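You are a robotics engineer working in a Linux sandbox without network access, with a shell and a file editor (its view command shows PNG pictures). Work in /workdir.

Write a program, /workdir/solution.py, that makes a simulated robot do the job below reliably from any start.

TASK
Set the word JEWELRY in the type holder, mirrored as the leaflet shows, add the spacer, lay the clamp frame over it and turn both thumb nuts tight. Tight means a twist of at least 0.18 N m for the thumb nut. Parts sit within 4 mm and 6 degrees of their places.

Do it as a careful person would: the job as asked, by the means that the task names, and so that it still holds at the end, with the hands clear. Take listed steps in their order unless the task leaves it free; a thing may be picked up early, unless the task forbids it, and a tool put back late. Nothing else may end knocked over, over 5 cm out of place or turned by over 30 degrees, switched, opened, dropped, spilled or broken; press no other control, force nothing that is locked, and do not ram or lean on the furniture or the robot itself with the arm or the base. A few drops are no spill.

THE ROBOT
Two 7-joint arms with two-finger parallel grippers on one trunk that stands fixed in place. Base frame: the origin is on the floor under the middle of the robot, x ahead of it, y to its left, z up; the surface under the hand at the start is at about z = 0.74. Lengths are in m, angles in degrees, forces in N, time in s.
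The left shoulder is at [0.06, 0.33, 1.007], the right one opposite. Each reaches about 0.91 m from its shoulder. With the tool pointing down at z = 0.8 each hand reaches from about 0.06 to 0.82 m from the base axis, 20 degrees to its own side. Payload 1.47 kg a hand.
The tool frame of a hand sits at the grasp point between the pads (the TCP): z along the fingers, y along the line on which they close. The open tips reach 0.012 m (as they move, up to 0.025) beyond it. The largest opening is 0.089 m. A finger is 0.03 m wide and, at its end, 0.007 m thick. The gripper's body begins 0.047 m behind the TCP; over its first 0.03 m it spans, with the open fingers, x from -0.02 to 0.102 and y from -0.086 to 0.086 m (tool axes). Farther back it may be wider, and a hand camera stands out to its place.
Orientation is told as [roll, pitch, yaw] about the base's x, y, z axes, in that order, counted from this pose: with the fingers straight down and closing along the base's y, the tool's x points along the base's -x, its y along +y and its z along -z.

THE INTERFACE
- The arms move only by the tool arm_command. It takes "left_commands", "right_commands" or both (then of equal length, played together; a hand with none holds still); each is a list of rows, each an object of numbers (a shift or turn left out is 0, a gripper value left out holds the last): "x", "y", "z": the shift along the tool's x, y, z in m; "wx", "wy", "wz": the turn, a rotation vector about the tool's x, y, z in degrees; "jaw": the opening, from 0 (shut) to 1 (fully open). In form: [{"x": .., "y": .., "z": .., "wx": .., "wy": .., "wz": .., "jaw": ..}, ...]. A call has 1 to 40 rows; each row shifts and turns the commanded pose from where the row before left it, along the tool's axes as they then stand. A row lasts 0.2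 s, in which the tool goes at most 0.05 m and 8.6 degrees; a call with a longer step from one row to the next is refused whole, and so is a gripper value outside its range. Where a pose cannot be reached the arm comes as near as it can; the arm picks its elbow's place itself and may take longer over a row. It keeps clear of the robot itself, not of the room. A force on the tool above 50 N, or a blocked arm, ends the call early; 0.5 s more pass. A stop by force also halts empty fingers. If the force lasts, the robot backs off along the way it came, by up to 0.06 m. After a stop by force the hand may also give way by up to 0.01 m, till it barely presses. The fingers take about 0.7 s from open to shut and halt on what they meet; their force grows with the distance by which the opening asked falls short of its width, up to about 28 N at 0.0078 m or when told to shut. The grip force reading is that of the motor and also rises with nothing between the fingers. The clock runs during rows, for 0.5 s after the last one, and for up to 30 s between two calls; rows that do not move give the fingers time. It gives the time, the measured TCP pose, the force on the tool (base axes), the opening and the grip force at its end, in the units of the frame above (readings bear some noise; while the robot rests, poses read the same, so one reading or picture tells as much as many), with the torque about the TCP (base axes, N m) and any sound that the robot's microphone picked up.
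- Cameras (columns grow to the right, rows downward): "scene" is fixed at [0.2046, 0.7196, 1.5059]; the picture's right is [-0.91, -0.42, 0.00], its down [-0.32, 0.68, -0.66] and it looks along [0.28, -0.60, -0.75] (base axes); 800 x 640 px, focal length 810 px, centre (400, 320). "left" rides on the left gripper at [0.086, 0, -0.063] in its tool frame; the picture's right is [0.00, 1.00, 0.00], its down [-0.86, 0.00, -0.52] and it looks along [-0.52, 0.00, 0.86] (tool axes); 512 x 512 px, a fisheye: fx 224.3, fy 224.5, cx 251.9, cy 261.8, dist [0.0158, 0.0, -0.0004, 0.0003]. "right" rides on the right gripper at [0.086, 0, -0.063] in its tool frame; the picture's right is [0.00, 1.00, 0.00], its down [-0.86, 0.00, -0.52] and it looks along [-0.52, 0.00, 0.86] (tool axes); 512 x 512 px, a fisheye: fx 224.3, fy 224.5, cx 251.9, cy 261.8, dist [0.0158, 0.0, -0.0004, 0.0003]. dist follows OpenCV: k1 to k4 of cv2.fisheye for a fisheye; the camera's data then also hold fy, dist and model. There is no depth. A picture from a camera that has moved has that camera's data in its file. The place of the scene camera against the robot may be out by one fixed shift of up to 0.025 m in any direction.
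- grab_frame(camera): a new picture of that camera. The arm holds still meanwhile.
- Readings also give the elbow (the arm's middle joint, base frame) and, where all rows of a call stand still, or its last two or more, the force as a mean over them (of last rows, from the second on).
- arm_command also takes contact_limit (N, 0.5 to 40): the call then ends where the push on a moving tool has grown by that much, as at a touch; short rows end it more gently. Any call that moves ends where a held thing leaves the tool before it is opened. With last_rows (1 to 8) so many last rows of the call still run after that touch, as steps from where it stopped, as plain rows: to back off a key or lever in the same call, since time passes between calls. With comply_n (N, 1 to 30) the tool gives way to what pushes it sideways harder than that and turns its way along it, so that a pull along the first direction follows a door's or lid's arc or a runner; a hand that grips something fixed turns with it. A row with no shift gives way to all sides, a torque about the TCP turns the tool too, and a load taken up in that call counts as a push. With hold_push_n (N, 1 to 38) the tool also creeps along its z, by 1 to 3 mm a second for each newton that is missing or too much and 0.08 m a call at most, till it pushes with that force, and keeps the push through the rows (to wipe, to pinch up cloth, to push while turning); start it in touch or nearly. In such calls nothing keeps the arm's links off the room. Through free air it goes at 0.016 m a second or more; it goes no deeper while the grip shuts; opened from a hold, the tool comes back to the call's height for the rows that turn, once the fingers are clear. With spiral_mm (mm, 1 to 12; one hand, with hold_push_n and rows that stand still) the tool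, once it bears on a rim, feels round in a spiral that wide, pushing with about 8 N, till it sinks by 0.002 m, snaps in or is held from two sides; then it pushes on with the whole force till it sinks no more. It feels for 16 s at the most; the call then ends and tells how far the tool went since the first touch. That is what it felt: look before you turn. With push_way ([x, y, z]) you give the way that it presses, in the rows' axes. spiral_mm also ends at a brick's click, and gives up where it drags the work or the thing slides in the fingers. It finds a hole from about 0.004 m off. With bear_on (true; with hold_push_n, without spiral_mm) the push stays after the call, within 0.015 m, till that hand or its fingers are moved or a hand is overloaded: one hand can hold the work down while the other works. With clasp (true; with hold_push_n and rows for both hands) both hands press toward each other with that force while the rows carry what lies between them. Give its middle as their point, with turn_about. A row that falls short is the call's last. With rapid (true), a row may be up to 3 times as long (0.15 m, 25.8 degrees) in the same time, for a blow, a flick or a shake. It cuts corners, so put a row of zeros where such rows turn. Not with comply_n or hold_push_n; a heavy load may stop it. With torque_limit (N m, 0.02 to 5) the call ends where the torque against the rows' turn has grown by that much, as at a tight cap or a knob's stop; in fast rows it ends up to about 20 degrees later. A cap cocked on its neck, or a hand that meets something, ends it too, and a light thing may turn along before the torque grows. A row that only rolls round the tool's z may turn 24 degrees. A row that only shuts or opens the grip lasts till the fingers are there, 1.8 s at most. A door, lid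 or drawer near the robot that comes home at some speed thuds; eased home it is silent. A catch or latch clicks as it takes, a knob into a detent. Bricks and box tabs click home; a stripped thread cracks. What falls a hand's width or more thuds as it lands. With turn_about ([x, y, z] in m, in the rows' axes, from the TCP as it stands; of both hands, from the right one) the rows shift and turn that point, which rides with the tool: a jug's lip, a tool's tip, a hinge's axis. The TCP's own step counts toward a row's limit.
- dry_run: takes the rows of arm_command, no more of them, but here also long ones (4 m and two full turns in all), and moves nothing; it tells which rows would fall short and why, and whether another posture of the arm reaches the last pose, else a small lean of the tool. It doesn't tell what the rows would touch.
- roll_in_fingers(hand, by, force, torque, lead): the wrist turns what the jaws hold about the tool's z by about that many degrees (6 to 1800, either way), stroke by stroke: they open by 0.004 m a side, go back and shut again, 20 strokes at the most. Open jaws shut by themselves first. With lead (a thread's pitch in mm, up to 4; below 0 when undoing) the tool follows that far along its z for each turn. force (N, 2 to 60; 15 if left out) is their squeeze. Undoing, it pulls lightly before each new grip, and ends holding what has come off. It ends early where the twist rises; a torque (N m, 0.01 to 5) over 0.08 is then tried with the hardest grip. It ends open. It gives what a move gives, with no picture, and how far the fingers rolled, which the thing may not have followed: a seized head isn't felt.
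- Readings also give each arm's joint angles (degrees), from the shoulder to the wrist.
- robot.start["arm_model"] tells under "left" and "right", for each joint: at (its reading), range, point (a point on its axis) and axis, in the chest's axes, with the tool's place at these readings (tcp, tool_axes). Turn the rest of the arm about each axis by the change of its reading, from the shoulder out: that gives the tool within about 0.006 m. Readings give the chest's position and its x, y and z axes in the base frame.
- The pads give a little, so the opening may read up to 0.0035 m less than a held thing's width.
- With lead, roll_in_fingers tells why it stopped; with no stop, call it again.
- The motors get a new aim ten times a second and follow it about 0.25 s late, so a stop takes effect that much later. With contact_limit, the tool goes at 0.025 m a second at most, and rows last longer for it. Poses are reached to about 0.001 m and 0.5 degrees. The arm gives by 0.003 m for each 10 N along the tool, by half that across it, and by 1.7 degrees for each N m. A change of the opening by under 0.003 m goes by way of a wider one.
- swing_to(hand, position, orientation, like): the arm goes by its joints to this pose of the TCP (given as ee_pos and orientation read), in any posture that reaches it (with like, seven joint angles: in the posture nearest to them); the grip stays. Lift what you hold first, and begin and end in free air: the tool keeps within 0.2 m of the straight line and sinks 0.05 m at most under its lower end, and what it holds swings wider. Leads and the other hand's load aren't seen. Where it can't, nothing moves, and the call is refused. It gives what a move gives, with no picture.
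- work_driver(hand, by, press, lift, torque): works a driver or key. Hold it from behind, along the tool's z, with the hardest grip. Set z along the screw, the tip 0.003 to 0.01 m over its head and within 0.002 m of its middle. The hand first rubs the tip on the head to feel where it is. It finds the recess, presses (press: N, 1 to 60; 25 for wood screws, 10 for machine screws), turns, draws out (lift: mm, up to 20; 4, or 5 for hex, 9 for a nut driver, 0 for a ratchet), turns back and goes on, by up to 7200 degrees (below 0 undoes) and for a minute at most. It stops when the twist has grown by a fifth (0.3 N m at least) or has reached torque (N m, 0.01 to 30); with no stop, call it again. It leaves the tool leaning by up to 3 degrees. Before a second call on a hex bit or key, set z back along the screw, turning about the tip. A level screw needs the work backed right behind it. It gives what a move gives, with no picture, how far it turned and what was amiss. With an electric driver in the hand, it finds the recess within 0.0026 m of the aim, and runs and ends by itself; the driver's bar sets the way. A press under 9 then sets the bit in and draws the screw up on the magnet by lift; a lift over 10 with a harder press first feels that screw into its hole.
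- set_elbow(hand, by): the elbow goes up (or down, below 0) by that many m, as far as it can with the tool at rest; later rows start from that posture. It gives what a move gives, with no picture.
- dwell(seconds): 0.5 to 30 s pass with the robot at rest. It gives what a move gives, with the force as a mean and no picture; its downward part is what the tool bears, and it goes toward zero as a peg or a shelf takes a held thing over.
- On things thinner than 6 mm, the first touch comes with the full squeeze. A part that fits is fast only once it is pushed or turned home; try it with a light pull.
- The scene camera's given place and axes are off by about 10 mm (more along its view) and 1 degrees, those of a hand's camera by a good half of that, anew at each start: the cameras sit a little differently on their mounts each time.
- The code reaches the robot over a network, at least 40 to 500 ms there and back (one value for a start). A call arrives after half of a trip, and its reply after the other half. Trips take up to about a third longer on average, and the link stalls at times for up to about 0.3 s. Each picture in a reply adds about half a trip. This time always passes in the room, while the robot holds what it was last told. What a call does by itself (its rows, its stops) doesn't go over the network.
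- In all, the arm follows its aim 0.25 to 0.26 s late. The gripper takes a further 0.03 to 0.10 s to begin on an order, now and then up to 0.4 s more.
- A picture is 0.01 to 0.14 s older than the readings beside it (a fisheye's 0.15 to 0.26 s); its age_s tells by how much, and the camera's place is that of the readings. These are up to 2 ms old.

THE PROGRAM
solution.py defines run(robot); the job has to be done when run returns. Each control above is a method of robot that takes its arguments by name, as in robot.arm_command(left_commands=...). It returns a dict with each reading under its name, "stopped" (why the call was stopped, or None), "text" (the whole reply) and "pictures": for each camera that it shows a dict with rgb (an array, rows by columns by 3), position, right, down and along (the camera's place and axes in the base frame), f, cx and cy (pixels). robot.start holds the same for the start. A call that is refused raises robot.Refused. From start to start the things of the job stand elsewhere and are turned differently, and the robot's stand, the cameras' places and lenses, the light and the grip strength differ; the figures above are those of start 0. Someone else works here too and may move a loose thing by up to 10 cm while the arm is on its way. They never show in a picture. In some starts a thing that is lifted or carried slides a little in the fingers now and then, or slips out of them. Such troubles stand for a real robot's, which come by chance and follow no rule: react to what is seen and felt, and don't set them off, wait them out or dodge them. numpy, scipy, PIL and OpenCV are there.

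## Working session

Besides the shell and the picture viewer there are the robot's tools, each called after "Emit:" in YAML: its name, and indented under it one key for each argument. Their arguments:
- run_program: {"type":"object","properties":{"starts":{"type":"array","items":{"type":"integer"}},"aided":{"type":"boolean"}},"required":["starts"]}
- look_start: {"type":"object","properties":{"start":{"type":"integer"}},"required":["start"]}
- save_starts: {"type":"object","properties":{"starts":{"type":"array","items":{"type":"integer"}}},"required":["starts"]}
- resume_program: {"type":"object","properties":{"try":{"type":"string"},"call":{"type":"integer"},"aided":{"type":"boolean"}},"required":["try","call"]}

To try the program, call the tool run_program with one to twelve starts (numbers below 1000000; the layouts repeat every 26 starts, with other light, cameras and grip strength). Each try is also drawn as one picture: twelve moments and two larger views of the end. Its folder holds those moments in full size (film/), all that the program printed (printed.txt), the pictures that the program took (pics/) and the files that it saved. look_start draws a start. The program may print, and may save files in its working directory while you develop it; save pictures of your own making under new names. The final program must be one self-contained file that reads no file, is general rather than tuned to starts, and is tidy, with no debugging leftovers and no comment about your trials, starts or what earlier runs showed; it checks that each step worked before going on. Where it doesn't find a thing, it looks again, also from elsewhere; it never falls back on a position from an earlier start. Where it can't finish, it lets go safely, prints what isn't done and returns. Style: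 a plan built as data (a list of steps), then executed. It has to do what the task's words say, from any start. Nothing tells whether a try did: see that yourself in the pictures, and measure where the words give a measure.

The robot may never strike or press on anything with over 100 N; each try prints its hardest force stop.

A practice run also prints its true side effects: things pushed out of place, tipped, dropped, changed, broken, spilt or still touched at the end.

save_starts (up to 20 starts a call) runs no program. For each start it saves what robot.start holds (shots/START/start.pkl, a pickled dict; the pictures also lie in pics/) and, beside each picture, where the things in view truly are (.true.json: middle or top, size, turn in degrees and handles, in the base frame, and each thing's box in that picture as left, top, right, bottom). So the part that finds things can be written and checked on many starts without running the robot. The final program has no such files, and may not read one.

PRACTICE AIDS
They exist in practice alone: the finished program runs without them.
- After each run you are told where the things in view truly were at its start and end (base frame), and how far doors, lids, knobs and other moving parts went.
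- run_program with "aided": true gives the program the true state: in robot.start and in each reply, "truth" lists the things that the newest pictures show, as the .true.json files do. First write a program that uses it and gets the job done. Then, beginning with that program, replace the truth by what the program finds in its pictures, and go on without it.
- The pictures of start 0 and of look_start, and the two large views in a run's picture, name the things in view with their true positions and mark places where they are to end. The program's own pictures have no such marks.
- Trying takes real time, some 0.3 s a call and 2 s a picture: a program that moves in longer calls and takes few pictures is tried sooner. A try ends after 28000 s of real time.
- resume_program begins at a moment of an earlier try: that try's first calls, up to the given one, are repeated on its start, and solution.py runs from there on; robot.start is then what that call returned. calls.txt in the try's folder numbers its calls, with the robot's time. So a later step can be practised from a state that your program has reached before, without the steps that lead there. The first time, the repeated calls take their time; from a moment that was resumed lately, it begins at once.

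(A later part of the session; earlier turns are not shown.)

```bash
cd /workdir/dev; cat src/30_vision.py
```

```text
# ---------------------------------------------------------------- seeing

NOMINAL_MOUNT = Pose([0.0862, 0, -0.0634], turn(Y, -31.1) @ np.array([Y, -X, Z]).T)


def sample(image, uv):
    uv = np.asarray(uv, np.float32)
    flat = uv.reshape(-1, 2)
    padded = np.resize(flat, (len(flat) // 512 + 1, 512, 2))
    values = cv2.remap(image, padded, None, cv2.INTER_LINEAR)
    return values.reshape(-1, *image.shape[2:])[:len(flat)].reshape(*uv.shape[:-1], *image.shape[2:])


def grain_of(image):
    """For each pixel the direction of the edge there, as a vector of twice its angle and a length up to 1."""
    smooth = cv2.GaussianBlur(image, (0, 0), 0.7)
    gx, gy = (cv2.Sobel(smooth, -1, *order, scale=1 / 8) for order in ((1, 0), (0, 1)))
    tensor = np.dstack([(gx * gx - gy * gy).mean(2), (2 * gx * gy).mean(2), (gx * gx + gy * gy).mean(2)])
    tensor = cv2.GaussianBlur(tensor, (0, 0), 0.7)
    return tensor[..., :2] / (tensor[..., 2:] + 3.0 ** 2)


class View:
    """A picture of a hand camera, with the tool's pose at that moment."""

    def __init__(self, picture, hand):
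        self.hand, self.opening = hand, hand.opening
        self.screens = []
        self.image = picture['rgb'].astype(np.float32)
        self.focal, self.centre = np.array([picture['f'], picture['fy']]), np.array([picture['cx'], picture['cy']])
        self.dist = np.r_[picture['dist'][::-1], 1.0]
        axes = Rotation.from_matrix(np.array([picture[key] for key in ('right', 'down', 'along')]).T).as_matrix()
        gap = hand.pose.to(Pose(picture['position'], axes) @ NOMINAL_MOUNT.inv())
        self.tool = hand.pose.moved(gap[:3] / 2, gap[3:] / 2)
        knuckles = [box(22, (s * self.opening / 2 / MM, s * 80), (-60, -22)) for s in (-1, 1)]
        self.grain = grain_of(self.image)
        self.fingers = self.tool, [b + [[-0.8 * MM], [0.8 * MM]] for b in finger_boxes(self.opening)] + knuckles

    @property
    def camera(self):
        return self.tool @ self.hand.mount

    def behind(self, screens):
        """The same view, with solids that hide what lies behind them."""
        view = copy(self)
        view.screens = screens
        return view

    def project(self, points):
        q = self.camera.inv()(points)
        radius = np.hypot(q[..., 0], q[..., 1]) + 1e-12
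        angle = np.arctan2(radius, q[..., 2])
        return q[..., :2] * (angle * np.polyval(self.dist, angle ** 2) / radius)[..., None] * self.focal + self.centre

    def sees(self, points):
        """Which points lie within the picture, and behind neither the hand itself nor one of the screens."""
        camera = self.camera
        ray = (points - camera.p) @ self.tool.R
        clear = (unit(points - camera.p) @ camera.R[:, 2] > 0.47) & (ray[:, 2] > -0.27 * ray[:, 0])
        for pose, boxes in [self.fingers] + self.screens:
            clear &= ~shadowed(pose.inv()(camera.p), pose.inv()(points), boxes)
        return clear

    def slopes(self, points):
        """Pixel places of points, and how these move per metre along x, y and z."""
        uv = self.project(points[:, None] + np.vstack([np.zeros(3), np.eye(3) * 1e-5]))
        return uv[:, 0], (uv[:, 1:] - uv[:, :1]) / 1e-5

    @cached_property
    def tint(self):
        """For each pixel its redness, its yellowness and its lightness, as logarithms against the grey around."""
        level = np.log(cv2.GaussianBlur(self.image, (0, 0), 0.8) + 3)
        level -= np.median(level[(np.abs(level[..., 0] - level[..., 2]) < 0.45) & (level[..., 1] > 3.8)], 0)
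        return np.dstack([level[..., 0] - level[..., 1], level[..., 1] - level[..., 2], level[..., 1]])

    @cached_property
    def dark(self):
        """For each pixel how clearly it is a dark grey, from 0 to 1."""
        grey = (np.abs(self.tint[..., :2]) < (0.2, 0.25)).all(2)
        return np.float32(grey * np.clip((-self.tint[..., 2] - 0.3) / 0.25, 0, 1))

    def normals(self, edges):
        uv, slopes = self.slopes(edges[:, :3])
        along = unit(np.einsum('nk,nkj->nj', edges[:, 3:6], slopes))
        return uv, slopes, along[:, ::-1] * [-1, 1]

    def match(self, edges, shifts):
        """For each shift and each edge sample, how well the picture shows an edge of that direction there."""
        uv, slopes, normal = self.normals(edges)
        double = np.c_[normal[:, 0] ** 2 - normal[:, 1] ** 2, 2 * normal[:, 0] * normal[:, 1]].astype(np.float32)
        moved = uv + (shifts @ slopes.transpose(1, 0, 2).reshape(3, -1)).reshape(len(shifts), -1, 2)
        return np.einsum('snk,nk->sn', sample(self.grain, moved), double)

    def measure(self, edges, reach):
        """Seeks each edge sample along its normal: pixels per metre of shift, pixels to go, and a weight."""
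        uv, slopes, normal = self.normals(edges)
        gain = np.einsum('nkj,nj->nk', slopes, normal)
        polarity = np.sign((gain * edges[:, 6:]).sum(1))[:, None]
        steps = np.arange(-reach - 1, reach + 1.1, 0.5)
        across = uv[:, None] + steps[:, None] * normal[:, None]
        profile = sum(sample(self.image, across + k * normal[:, None, ::-1] * [1, -1]) for k in (-0.8, 0, 0.8)) / 3
        rise = profile[:, 2:] - profile[:, :-2]
        rise = np.where(polarity != 0, polarity * rise.mean(2), np.sqrt((rise ** 2).mean(2)))
        before, here, after, steps = rise[:, :-2], rise[:, 1:-1], rise[:, 2:], steps[2:-2]
        merit = np.sqrt(np.maximum(here, 0)) * np.exp(-0.7 * (steps / reach) ** 2) * (here >= before) * (here > after)
        pick = np.arange(len(edges)), merit.argmax(1)
        bend = np.minimum(before[pick] - 2 * here[pick] + after[pick], -1e-6)
        offset = steps[pick[1]] + np.clip(0.25 * (before[pick] - after[pick]) / bend, -0.5, 0.5)
        return gain, offset, np.clip((here[pick] - 2) / 6, 0, 1) * (merit[pick] > 0)


def twist_rows(gain, points, pivot):
    return np.hstack([gain, np.cross(points - pivot, gain)])


def robust_step(rows, offset, weight, scale, spread, drift):
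    """The least-squares step, in spite of outliers, given each unknown's spread and its drift from the prior."""
    rows = rows * spread
    step = np.zeros(len(spread))
    for _ in range(5):
        w = weight / (1 + ((offset - rows @ step) / scale) ** 2)
        normal = rows.T @ (rows * w[:, None]) + np.eye(len(spread))
        step = np.linalg.solve(normal, rows.T @ (w * offset) - drift / spread)
    return step * spread


def freedom(x, y, z, rx, ry, rz):
    """Spreads of a pose, from mm and degrees."""
    return np.r_[np.array([x, y, z]) * MM, np.radians([rx, ry, rz])] + 1e-7


STILL = freedom(1, 1, 0.3, 0.3, 0.3, 2)
RESTING = freedom(2, 2, 0, 0, 0, 3)
IN_FINGERS = freedom(0.4, 0.4, 1, 0, 0, 0)
LEVEL = freedom(6, 6, 0, 0, 0, 6)
UPRIGHT = freedom(6, 6, 6, 0, 0, 8)
FREE = freedom(6, 6, 6, 10, 10, 10)


def fit(views, shape, pose, spread, reaches=(4, 3, 2.5, 2, 1.5)):
    """Draws a shape onto the edges in the views. Returns its pose and the share of its edges that are there."""
    prior, share = pose, 0.0
    for reach in reaches:
        found = [(edges[:, :3], *view.measure(edges, reach))
                 for view in views for edges in [shape.seen(view, pose)] if len(edges)]
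        if not found:
            return pose, 0.0
        points, gain, offset, weight = map(np.concatenate, zip(*found))
        rows = twist_rows(gain, points, pose.p)
        step = robust_step(rows, offset, weight, 0.35 * reach, spread, prior.to(pose))
        share = np.sum(weight * np.exp(-0.5 * ((offset - rows @ step) / 0.7) ** 2)) / max(len(weight), 30)
        pose = pose.moved(step[:3], step[3:])
    return pose, share


def search(views, shape, poses, shifts):
    """Tries each pose with each shift. Returns (score, pose with its best shift) for each, the best first."""
    ranking = []
    for pose in poses:
        scores = [view.match(edges, shifts) for view in views for edges in [shape.seen(view, pose)] if len(edges)]
        if scores:
            scores = np.hstack(scores).mean(1)
            ranking.append((scores.max(), pose.moved(shifts[scores.argmax()])))
    return sorted(ranking, key=lambda entry: -entry[0])


def shifts_within(side, height, step):
    """A grid of shifts in m, from sizes in mm."""
    spans = [np.arange(-(span // step), span // step + 1) * step for span in (side, side, height)]
    return grid(*spans) * MM


def read_face(views, shape, pose, play=1 * MM):
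    """How well the top of a block at about this pose shows the shape's letter, up to 1; None if no view shows it."""
    rows, columns = np.add(shape.face.shape, 2 * round(play / 0.5 / MM))
    places = grid(np.arange(rows) - (rows - 1) / 2, np.arange(columns) - (columns - 1) / 2) * 0.5
    points = pose(np.c_[places[:, 1], -places[:, 0], np.full(len(places), 24.8)] * MM)
    scores = []
    for view in views:
        if unit(view.camera.p - points[0]) @ pose.R[:, 2] > 0.45 and view.sees(points[::23]).mean() > 0.85:
            patch = sample(view.image[..., 1], view.project(points)).reshape(rows, columns)
            scores.append(cv2.matchTemplate(patch, shape.face, cv2.TM_CCOEFF_NORMED).max())
    return np.mean(sorted(scores)[-2:]) if scores else None


CELL = 2 * MM
BENCH = np.stack(np.meshgrid(np.arange(0.22, 0.90, CELL), np.arange(-0.54, 0.56, CELL), indexing='ij'), -1)
WORK_AREA = (BENCH[..., 0] > 0.33) & (np.abs(BENCH[..., 1]) < 0.45)


def from_above(view, image, z):
    """An image of a view laid onto the level z over the bench, and how much to trust each cell."""
    points = np.dstack([BENCH, np.full(BENCH.shape[:2], z)])
    coarse = points[::3, ::3]
    ray = view.camera.p - coarse
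    trust = view.sees(coarse.reshape(-1, 3)).reshape(coarse.shape[:2]) * ray[..., 2] / np.linalg.norm(ray, axis=2) ** 4
    trust = cv2.erode(np.kron(trust, np.ones((3, 3))), np.ones((5, 5)))[:len(points), :points.shape[1]]
    return sample(image, view.project(points)), trust.astype(np.float32)


def chart(views, z, known=()):
    """Maps of the bench at the level z, each a mean over the views. The known parts don't count as brass."""
    total, weight = 0, 1.0
    for view in views:
        red, yellow, light = np.moveaxis(view.tint, -1, 0)
        layers = dict(brass=np.clip((yellow - 0.48) / 0.15, 0, 1), wood=(yellow > 0.22) & (red > 0.15) & (red < 0.55),
                      clutter=(red > 0.6) | (light < -1.1), busy=np.linalg.norm(view.grain, axis=2), light=light)
        for thing in known:
            outline = cv2.convexHull(np.int32(np.round(view.project(thing.pose(thing.shape.points)))))
            for thickness in (cv2.FILLED, 5):
                cv2.drawContours(layers['brass'], [outline], 0, 0, thickness)
        image, trust = from_above(view, np.dstack(list(layers.values())).astype(np.float32), z)
        total, weight = total + image * trust[..., None], weight + trust
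    return dict(zip(layers, np.moveaxis(total, -1, 0) / weight))


def blobs(field, size):
    """How far a map falls off to all sides of each cell, at a scale of so many cells."""
    field = cv2.GaussianBlur(field, (0, 0), size)
    xx, yy, xy = (cv2.Sobel(field, -1, *order, scale=size ** 2 / 4) for order in ((2, 0), (0, 2), (1, 1)))
    return np.maximum(-(xx + yy) / 2 - np.hypot((xx - yy) / 2, xy), 0)


def peaks(field, least):
    """The places of a map's local maxima, the highest first."""
    field = cv2.GaussianBlur(field, (0, 0), 2.5)
    found = (field >= cv2.dilate(field, np.ones((11, 11)))) & (field > least)
    return list(BENCH[found][np.argsort(-field[found])])


def slabs(field, least, height):
    """An upright box of the given height, with its pose, for each patch of a map that is `least` cells across."""
    mask = cv2.morphologyEx((field > 0.5).astype(np.uint8), cv2.MORPH_OPEN, np.ones((least, least)))
    for outline in cv2.findContours(mask, cv2.RETR_EXTERNAL, cv2.CHAIN_APPROX_NONE)[0]:
        middle, size, yaw = cv2.minAreaRect(np.float32(BENCH[outline[:, 0, 1], outline[:, 0, 0]] / MM))
        yield Pose([*np.multiply(middle, MM), TABLE_Z], turn(Z, yaw)), [box(*np.add(size, CELL / MM), (0, height))]


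def find_leaflet(light, beyond):
    """The leaflet as a sloping box, from its lower edge: the best long step to a lighter shade beyond an x."""
    rise = np.clip(cv2.Sobel(cv2.GaussianBlur(light, (0, 0), 1), -1, 0, 1, scale=1 / 8), -0.03, 0.03)
    ranking = []
    for yaw in np.arange(-20, 20.1, 0.5):
        places = BENCH + BENCH[..., 1:] * [-np.tan(np.radians(yaw)), 0]
        score = cv2.blur(sample(rise, ((places - BENCH[0, 0]) / CELL)[..., ::-1]), (210, 1)) * (places[..., 0] > beyond)
        ranking.append((score.max(), yaw, places.reshape(-1, 2)[score.argmax()]))
    _, yaw, place = max(ranking, key=lambda entry: entry[0])
    return Pose([*place, TABLE_Z], turn(Z, yaw - 90) @ turn(X, 57)), [box(430, (0, 320), (-200, 0))]


def find_plate(views, shape, z):
    """Rough poses of a long flat part whose top is at the level z, the likeliest first."""
    field, total = 0, 1e-3
    for view in views:
        grey, trust = from_above(view, view.image.mean(2), z)
        gx, gy = (cv2.Sobel(grey, -1, *order, scale=1 / 8) for order in ((0, 1), (1, 0)))
        field = field + trust * (gx + 1j * gy) ** 2 / (gx ** 2 + gy ** 2 + 2.5 ** 2)
        total = total + trust
    field = np.fft.fft2(field / total)
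    blur = np.exp(-(2 * np.pi) ** 2 / 2 * np.add.outer(*(np.fft.fftfreq(n) ** 2 for n in field.shape)))
    top = shape.edges[:, 2].max()
    ranking = []
    for yaw in range(-180, 0, 3):
        edges = placed(shape.edges, Pose(R=turn(Z, yaw)))
        pattern = np.zeros(field.shape, complex)
        np.add.at(pattern, tuple(np.round(edges[:, :2] / CELL).astype(int).T), -(edges[:, 3] + 1j * edges[:, 4]) ** 2)
        score = np.fft.ifft2(field * blur * np.fft.fft2(pattern).conj()).real
        best = np.unravel_index(score.argmax(), score.shape)
        ranking.append((score[best], Pose([*BENCH[best], z - top], turn(Z, yaw))))
    distinct = []
    for _, pose in sorted(ranking, key=lambda entry: -entry[0]):
        if all(np.linalg.norm(pose.p - other.p) > 0.03 for other in distinct):
            distinct.append(pose)
    return distinct[:4]


def find_dark(views, shape):
    """Rough poses of a dark flat part in any attitude: where it fills the most of what all views show dark."""
    corner, cell = np.r_[BENCH[0, 0], TABLE_Z + shape.middle[2]], np.array([CELL, CELL, 6 * MM])
    volume = []
    for z in corner[2] + np.arange(11) * cell[2]:
        dark, trust = np.swapaxes([from_above(view, view.dark, z) for view in views], 0, 1)
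        volume.append(WORK_AREA * ((dark * trust).sum(0) / (trust.sum(0) + 1)) ** 2)
    volume, body = np.dstack(volume), shape.points[shape.points[:, 2] == 0]

    def emptiness(trials):
        points = trials[:3].T[:, None] + body @ Rotation.from_euler('xyz', trials[3:].T, degrees=True).inv().as_matrix()
        return -map_coordinates(volume, ((points - corner) / cell).T, order=1, mode='grid-constant').mean(0)

    for x, y in peaks(cv2.GaussianBlur(volume.max(2), (0, 0), 15), 0.1)[:4]:
        bounds = [(x - 0.1, x + 0.1), (y - 0.1, y + 0.1), (corner[2], TABLE_Z + 0.05), (-90, 90), (-25, 25), (-10, 190)]
        found = differential_evolution(emptiness, bounds, popsize=30, maxiter=150, tol=0.003, seed=0, polish=False,
                                       vectorized=True, updating='deferred').x
        R = Rotation.from_euler('xyz', found[3:], degrees=True).as_matrix()
        yield Pose(found[:3] - R @ shape.middle, R)


def calibrate(views, holder):
    """Finds the holder's pose together with each camera's seat on its hand. Also returns the share of edges found."""
    hands = list({view.hand.name: view.hand for view in views}.values())
    alone = []
    for view in views:
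        rough = search([view], HOLDER, [holder.moved(0, a * Z) for a in np.radians([-2, 0, 2])],
                       shifts_within(16, 12, 2))
        own, share = fit([view], HOLDER, rough[0][1], UPRIGHT) if rough else (holder, 0.0)
        alone.append((view.camera.inv() @ own, share))
    spread = np.r_[freedom(9, 9, 0, 0, 0, 3), np.tile(freedom(6, 6, 6, 1, 1, 1), len(hands)),
                   np.tile(freedom(0.2, 0.2, 0.2, 0.05, 0.05, 0.05), len(views))]
    drift = np.zeros(len(spread))
    start = holder
    for reach in (None, None, None, 4, 3, 2.5, 2, 2, 1.5, 1.5):
        system = []
        for k, (view, (own, share)) in enumerate(zip(views, alone)):
            edges = HOLDER.seen(view, holder)
            if not len(edges):
                continue
            gain, offset, weight = view.measure(edges, reach or 1.5)
            if reach is None:
                offset = (gain * ((view.camera @ own @ holder.inv())(edges[:, :3]) - edges[:, :3])).sum(1)
                weight = np.full(len(edges), share ** 2)
            rows = np.zeros((len(edges), len(spread)))
            rows[:, :6] = twist_rows(gain, edges[:, :3], holder.p)
            m, v = 6 + 6 * hands.index(view.hand), 6 + 6 * len(hands) + 6 * k
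            rows[:, m:m + 6] = -twist_rows(gain, edges[:, :3], view.camera.p) @ np.kron(np.eye(2), view.tool.R)
            rows[:, v:v + 6] = -twist_rows(gain, edges[:, :3], view.tool.p)
            system.append((rows, offset, weight))
        rows, offset, weight = map(np.concatenate, zip(*system))
        drift[:6 + 6 * len(hands)] = np.concatenate([start.to(holder)] + [NOMINAL_MOUNT.to(h.mount) for h in hands])
        step = robust_step(rows, offset, weight, 0.35 * (reach or 8), spread, drift)
        holder = holder.moved(step[:3], step[3:6])
        for k, hand in enumerate(hands):
            hand.mount = hand.mount.moved(*step[6 + 6 * k:12 + 6 * k].reshape(2, 3))
    return holder, np.mean(weight * np.exp(-0.5 * ((offset - rows @ step) / 0.7) ** 2))
```

```bash
cd /workdir/dev; cat src/35_things.py src/25_gripper.py
```

```text
# ---------------------------------------------------------------- the bench and the things on it

TILTS = [turn(Z, 137.5 * k) @ turn(Y, np.degrees(np.arccos(1 - k / 50))) for k in range(101)]
SURE, LIKELY, FAINT = 0.72, 0.58, 0.42
BENCH_RADIUS = 0.52


class Thing:
    """A part at a pose. `merit` tells how well the pictures bear it out, from 0 to 1."""

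    def __init__(self, shape, pose, merit):
        self.shape, self.pose, self.merit = shape, pose, merit

    @property
    def middle(self):
        return self.pose(self.shape.middle)

    @property
    def solid(self):
        return self.pose, self.shape.boxes

    def may_be(self, shape):
        """Whether it has the shape, or is a toppled letter of about that width."""
        letters = all(other and other.face is not None for other in (shape, self.shape))
        unread = letters and toppling(self.pose.R) and abs(self.shape.width - shape.width) < 1.6 * MM
        return self.shape is shape or unread


NOTHING = Thing(None, None, 0.0)


def toppling(R):
    """0 for a part that stands or leans, 1 for one that lies, 2 for one on its head."""
    return int(R[2, 2] < 0.65) + int(R[2, 2] < -0.65)


def best(things):
    return max(things, key=lambda thing: thing.merit, default=NOTHING)


def judge(views, shape, pose, spread, spins=(0,)):
    """Fits a shape near a pose. A letter that shows its face is judged by that too, under each of the spins."""
    pose, share = fit(views, shape, pose, spread, (3, 2, 2, 1.5))
    faces = [(read_face(views, shape, way), way) for way in map(pose.spun, spins) if shape.face is not None]
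    read = [Thing(shape, way, (share + face) / 2) for face, way in faces if face is not None]
    return best(read or [Thing(shape, pose, share / shape.contrast)])


def at_rest(views, shape, rests, place, levels):
    """Fits of a shape near a place, lying in one of its ways of rest on one of the levels."""
    side = np.arange(-8, 8.1, 1.6) * MM
    poses = [shape.resting(turn(Z, yaw) @ rest, place, levels.mean()) for rest in rests
             for yaw in range(0, 360 if toppling(rest) == 1 else 1 if shape is NUT else 180, 12)]
    ranking = search(views, shape, poses, grid(side, side, levels - levels.mean()))[:1 + len(rests)]
    return [judge(views, shape, pose, LEVEL, spins=(0, 180)) for _, pose in ranking]


def askew(views, shapes, place, levels):
    """Fits of shapes of about one size near a place, in any attitude and at any height between the levels."""
    model = shapes[len(shapes) // 2]
    poses = [model.resting(tilt @ turn(Z, spin), place, (levels[0] + levels[-1]) / 2 + 1 * MM)
             for tilt in TILTS for spin in range(0, 1 if model is NUT else 180, 20)]
    ranking = search(views, model, poses, shifts_within(8, np.ptp(levels) / 2 / MM + 2.5, 2.5))
    fits = [fit(views, model, pose, FREE, (5, 4, 3, 2)) for _, pose in ranking[:len(poses) // 10]]
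    found = [judge(views, shape, pose, FREE, spins=(0, 180))
             for pose, _ in sorted(fits, key=itemgetter(1))[-3:] for shape in shapes]
    return [Thing(thing.shape, thing.pose, thing.merit - 0.04) for thing in found]


def is_pale(views, point):
    """Whether the views show a light grey round a point."""
    points = point + shifts_within(4, 4, 4)
    red, yellow, light = np.median(np.vstack([sample(view.tint, view.project(points)) for view in views]), 0)
    return max(abs(red), abs(yellow)) < 0.18 and light > -0.45


def darkness(views, points):
    """The share of the points that two or more views show from above as a dark grey."""
    seen = np.array([view.sees(points) & (unit(view.camera.p - points)[:, 2] > 0.5) for view in views])
    dark = np.array([sample(view.dark, view.project(points)) for view in views])
    return np.mean((dark * seen).sum(0) / np.maximum(seen.sum(0), 2))


def is_possible(thing, views, room):
    """Whether a small part lies outside the room's solids and, if it is the spacer, has the spacer's colour."""
    return (room.clearance(thing.pose(thing.shape.points)) > -3 * MM
            and (thing.shape is not SPACER or is_pale(views, thing.middle)))


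def recognise(views, place, levels, brass, room):
    """The small part that best explains the views near a place. Likely poses are tried first."""
    families = [[LETTERS[name] for name in names] for names in ('JFL', 'EPRY', 'W')] + [[NUT]] if brass else [[SPACER]]
    shapes, found = list(chain(*families)), []
    for stage in ((at_rest(views, shape, shape.rests[:1], place, levels) for shape in shapes),
                  (at_rest(views, shape, shape.rests[1:], place, levels) for shape in shapes),
                  (askew(views, family, place, levels) for family in families)):
        found += [thing for thing in chain(*stage) if is_possible(thing, views, room)]
        if best(found).merit > SURE:
            break
    return best(found)


def recognise_frame(views, guesses):
    """The clamp frame near any of some poses; it is taken to lie level unless it fits clearly better tilted."""
    found = []
    for guess in guesses:
        starts = [Pose(guess.p, turn(Z, guess.yaw + spin)) for spin in (-3, -1.5, 0, 1.5, 3)]
        ranking = search(views, FRAME, starts, shifts_within(8, 6, 2))
        level = best(judge(views, FRAME, pose, UPRIGHT) for _, pose in ranking[:1])
        tilted = judge(views, FRAME, fit(views, FRAME, guess, FREE, (8, 6, 5, 4))[0], FREE)
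        found.append(tilted if tilted.merit > level.merit + 0.05 else level)
    return best(thing for thing in found if thing.shape and darkness(views, thing.pose(FRAME.points)) > 0.45)


def clearest(views, point, count=3):
    """The views that show a point best: from near by and from above."""
    def clarity(view):
        ray = view.camera.p - point
        return unit(ray)[2] ** 3 / np.linalg.norm(ray)
    showing = [view for view in views if view.sees(point + shifts_within(14, 0, 14)).all()]
    return sorted(showing, key=clarity, reverse=True)[:count]


class Bench:
    """What is known of the bench: the holder, the obstacles, the loose parts and those seated by the plan's steps."""

    def __init__(self, views, holder):
        self.holder, self.loose, self.seated = holder, [], {}
        maps = chart(views, TABLE_Z + 8 * MM)
        self.busy = cv2.dilate(cv2.GaussianBlur(maps['busy'], (0, 0), 3), np.ones((21, 21)))
        self.boards = [best(judge(views, BOARD, pose, LEVEL) for _, pose in search(
            views, BOARD, [rough.spun(a) for a in range(-45, 135, 3)], shifts_within(12, 0, 2))[:2]).solid
            for rough, _ in slabs(maps['wood'], 40, 8)]
        self.others = [find_leaflet(chart(views, TABLE_Z)['light'], holder.p[0] + 0.1), *slabs(maps['clutter'], 14, 52)]
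        self.note(views, holder.p, BENCH_RADIUS)
        self.frame_rests = [thing.pose for thing in self.loose if thing.shape is FRAME]
        self.boards += [(Pose([*pose.p[:2], TABLE_Z], turn(Z, pose.yaw)), FRAME_REST) for pose in self.frame_rests]

    @property
    def things(self):
        return self.loose + list(self.seated.values())

    def fixtures(self):
        return [(self.holder, HOLDER.boxes), *self.boards, *self.others]

    def solids(self, without=None):
        return self.fixtures() + [thing.solid for thing in self.things if thing is not without]

    def bases(self):
        """The solids of the job that a small part may come to rest on."""
        frames = [thing for thing in self.loose if thing.shape is FRAME]
        return [TABLE, (self.holder, HOLDER.boxes)] + [thing.solid for thing in chain(frames, self.seated.values())]

    def levels(self, place, margin):
        """The heights at which a small part may rest at or near a place, the lowest first."""
        return np.unique(np.r_[TABLE_Z, Solids(self.bases() + self.boards).tops(place, margin)].round(4))

    def on_holder(self, point, margin=0.004):
        return np.all(np.abs(self.holder.inv()(np.r_[point[:2], TABLE_Z])[:2]) < HOLDER.size[:2] / 2 + margin)

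    def lacks(self, shape):
        return all(thing.shape is not shape or thing.merit < SURE for thing in self.things)

    def screen(self, views, point, without=None):
        """The views, knowing of the holder and the other parts that may hide something near a point."""
        solids = [(self.holder, HOLDER.boxes)] + [thing.solid for thing in self.things if thing is not without]
        return [view.behind([solid for solid in solids if Solids([solid]).clearance(point) < 0.035]) for view in views]

    def views_of(self, views, place):
        """The best views of a small part that lies at a place."""
        point = np.r_[place[:2], min(self.levels(place, 0.02)[-1], TABLE_Z + DECK) + 12 * MM]
        return self.screen(clearest(views, point), point)

    def add(self, thing, least):
        """Takes up a part that was seen with at least some merit, unless it is one already known."""
        if thing.merit > least and all(np.linalg.norm(other.middle - thing.middle) > 0.011
                                       for other in self.things if (other.shape is FRAME) == (thing.shape is FRAME)):
            self.loose.append(thing)
            return thing
        return NOTHING

    def recognise(self, views, place, brass, least=FAINT, expected=None):
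        """Takes up the small part near a place, if there is one that is not known yet."""
        views = self.views_of(views, place)
        found = [recognise(views, place, self.levels(place, 0.02), brass, Solids(self.bases()))]
        if expected:
            found.append(judge(views, expected.shape, expected.pose, RESTING))
        return self.add(best(found), least if brass else LIKELY)

    def note(self, views, centre, radius):
        """Takes up the parts that the views show within a circle and that are not known yet."""
        def unexplained(field, least, z):
            for place in peaks(field, least):
                known = Solids([thing.solid for thing in self.things] + self.others)
                raised = self.levels(place, 4 * MM)[-1] > TABLE_Z + 13 * MM
                if (np.linalg.norm(place - centre[:2]) < radius and abs(place[0] - self.holder.p[0]) < 0.3
                        and raised == (z > TABLE_Z + DECK) and known.clearance(np.r_[place, z]) > 4 * MM):
                    yield place

        if self.lacks(FRAME):
            guesses = chain(find_plate(views, FRAME, TABLE_Z + 20 * MM), find_dark(views, FRAME))
            self.add(recognise_frame(views, guesses), SURE)
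        for z in (TABLE_Z + 16 * MM, TABLE_Z + 36 * MM):
            maps = chart(views, z, [thing for thing in self.things if thing.shape not in (FRAME, SPACER)])
            for place in unexplained(maps['brass'], 0.2, z):
                self.recognise(views, place, brass=True)
            if self.lacks(SPACER):
                pale = np.sqrt(blobs(maps['light'], 3) * blobs(maps['busy'], 5))
                for place in islice(unexplained(pale, 0.008, z), 6):
                    self.recognise(views, place, brass=False)

    def comb(self, views, shape):
        """Seeks a small part spot by spot all over the holder, where it does not stand out by its colour."""
        found, room = [], Solids(self.bases())
        for place in self.holder(grid(range(-128, 129, 16), range(-40, 41, 16), [0]) * MM):
            seeing = self.views_of(views, place)
            fits = at_rest(seeing, shape, shape.rests, place, self.levels(place, 0.012))
            found.append(best(thing for thing in fits if is_possible(thing, seeing, room)))
        for thing in sorted(found, key=lambda thing: -thing.merit)[:5]:
            if thing.shape and self.recognise(views, thing.middle, shape is not SPACER, LIKELY).merit > SURE:
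                break

    def refresh(self, views, centre, radius, trusted=None):
        """Checks the loose parts within a circle against new views, and takes up any others there."""
        for thing in list(self.loose):
            seeing = clearest(views, thing.middle)
            if seeing and thing is not trusted and np.linalg.norm((thing.middle - centre)[:2]) < radius:
                if judge(self.screen(seeing, thing.middle, thing), thing.shape, thing.pose, STILL).merit < LIKELY:
                    self.loose.remove(thing)
        self.note(views, centre, radius + 0.01)

    def track_holder(self, views, guesses):
        """Follows the holder, with what is seated in it, if it has shifted; tells whether it was seen."""
        parts = [(Pose(), HOLDER)] + [(Pose(step.place), step.shape) for step in self.seated]
        whole = Shape('filled holder', [placed(shape.edges, pose) for pose, shape in parts if shape.face is None],
                      [corners + pose.p for pose, shape in parts for corners in shape.boxes])
        pose, share = max((fit(views, whole, guess, RESTING) for guess in guesses), key=lambda result: result[1])
        studs = [STUD * X, -STUD * X]
        if share > 0.45 and np.linalg.norm(pose(studs) - self.holder(studs), axis=1).max() > 2 * MM:
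            self.holder = pose
            for step, thing in self.seated.items():
                thing.pose = pose @ Pose(step.place)
        return share > 0.45

    def shows_seated(self, view, thing):
        """Whether a view shows a seated part in its place; None if it does not show that place."""
        if thing.shape.face is not None:
            face = read_face([view], thing.shape, thing.pose, 2 * MM)
            return None if face is None else face > 0.6
        if not view.sees(thing.middle + shifts_within(12, 0, 12)).all():
            return None
        seen = judge(self.screen([view], thing.middle, thing), thing.shape, thing.pose, STILL)
        return seen.merit > 0.5 and np.linalg.norm(seen.middle - thing.middle) < 2.5 * MM

    def free_spots(self, without, shoulders):
        """A few places on the bare table that both hands reach, the best first."""
        cells = BENCH[::10, ::10][self.busy[::10, ::10] < 0.3]
        cells = cells[(np.abs(cells[:, 0] - self.holder.p[0] + 0.04) < 0.17) & (cells[:, 0] > 0.33)]
        cells = cells[np.all([np.linalg.norm(cells - shoulder[:2], axis=1) < 0.66 for shoulder in shoulders], 0)]
        room = Solids(self.solids(without)).gaps(np.c_[cells, np.full(len(cells), TABLE_Z + 5 * MM)]).min(0)
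        order = np.argsort(0.1 * np.linalg.norm(cells - self.holder.p[:2], axis=1) - np.minimum(room, 0.07))
        return cells[order][room[order] > 0.03][:9:4]


# ---------------------------------------------------------------- the gripper and its grips

DOWN = np.diag([-1.0, 1.0, -1.0])
FULL_OPENING = 0.0887
HAND_BODY = [box((-20, 102), 172, (-77, -47)), box((-45, 115), 120, (-160, -77))]


def tip_length(opening):
    """How far the finger tips reach beyond the TCP."""
    return np.sqrt(0.055 ** 2 - (opening / 2 - 0.0085) ** 2) - 0.0299


def finger_boxes(opening, stroke=0.0):
    """The fingers' ends and their thicker upper parts in the tool frame, with the room to open by `stroke` a side."""
    half, tip = opening / 2 / MM, tip_length(opening) / MM
    return [box(30, (s * half, s * (half + thick + stroke / MM)), (tip - back, tip - front))
            for thick, front, back in ((7, 0, 19), (14, 19, 62)) for s in (-1, 1)]


WHOLE_HAND = HAND_BODY + finger_boxes(0.02) + finger_boxes(FULL_OPENING)


def pitch_suits(R):
    """Whether the tool, with these axes, closes about level and has room for its camera over a table."""
    return abs(R[2, 1]) < 0.58 and -0.51 < R[2, 0] < 0.9 and R[2, 2] < -0.4


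class Grip:
    """The tool's pose in a part's frame, the width held, and the gap at each side while the fingers come down."""

    def __init__(self, shape, tips, R, width, gap, cost):
        self.pose = Pose(tips - R[:, 2] * tip_length(width), R)
        self.width, self.gap, self.cost = width, gap, cost + (gap < 4 * MM)
        self.opening = width + 2 * gap
        self.depth = ((tips - shape.points) @ R[:, 2]).max()

    def clear_of(self, tool):
        """The tool drawn back along itself till the fingers are off the part."""
        return tool.moved(-(self.depth + 8 * MM) * tool.R[:, 2])

    def leeway(self, tool, room):
        """The room that the hand has to spare at the tool's pose and on its way there; it doesn't fit below zero."""
        fingers = finger_boxes(self.width, self.gap)
        return min(min(room.gap_to(pose, fingers) - 1 * MM, room.gap_to(pose, HAND_BODY) - 6 * MM)
                   for pose in (tool, self.clear_of(tool)))


GAPS = (5 * MM, 2.5 * MM)


def final_grips(shape):
    """Grips from straight above with which a part can go to its place, as one list for each turn of the tool.

    A block's neighbour in the row is as wide as the block, so the pads may be set off to end short of that side.
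    """
    if isinstance(shape, Block):
        side = 17 * MM - shape.width / 2
        holds = [(x, z * MM, shape.BODY * MM, abs(x) * 50 + z - 10) for x in (0, side, -side) for z in (10, 12)]
    elif shape is FRAME:
        holds = [(x * MM, z * MM, shape.size[1], abs(x) / 8 + z + 2) for x in (0, -15, 15, -30, 30) for z in (-2, 1.5)]
    else:
        holds = [(0, z * MM, 26.5 * MM, z - 4) for z in (4, 7)]
    return [[Grip(shape, np.array([x, 0, z]), turn(Z, spin) @ DOWN, width, gap, cost)
             for (x, z, width, cost), gap in product(holds, GAPS)] for spin in shape.spins]


def loose_grips(thing):
    """All sound grips on a part as it lies, as one list for each attitude of the tool.

    The more pad bears on the part, and the nearer to its middle, the cheaper the grip.
    """
    shape, step = thing.shape, 1.5 * MM
    points = surface(shape.boxes, step) - shape.middle
    closings = [(turn(Z, spin), 0) for spin in shape.spins] + [(turn(X, way), 2) for way in (90, -90)]
    if isinstance(shape, Block):
        closings += [(turn(Z, way), 0.5) for way in (90, -90)]
    for (closing, extra), pitch in product(closings, range(0, 360, 15)):
        R, grips = closing @ turn(Y, pitch) @ DOWN, []
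        if not pitch_suits(thing.pose.R @ R):
            continue
        x, y, z = (points @ R).T
        for offset, depth in grid(range(-20, 21, 4), range(-6, 11, 2)) * MM:
            inset = np.minimum(15 * MM - np.abs(x - offset), depth - z)
            faces = y[inset > -1.2 * MM].min(initial=0), y[inset > -1.2 * MM].max(initial=0)
            touching = min(((inset > 0) & (np.abs(y - face) < 0.3 * MM) for face in faces), key=np.sum)
            area = touching.sum() * (step / MM) ** 2
            if area > (25 if shape is NUT else 50):
                lever = np.hypot(x[touching].mean(), z[touching].mean())
                cost = 150 / area + lever / (6 * MM) + abs(offset) * 50 + extra
                tips = shape.middle + R @ [offset, np.mean(faces), depth]
                grips += [Grip(shape, tips, R, np.ptp(faces), gap, cost) for gap in GAPS]
        if grips:
            yield grips
```

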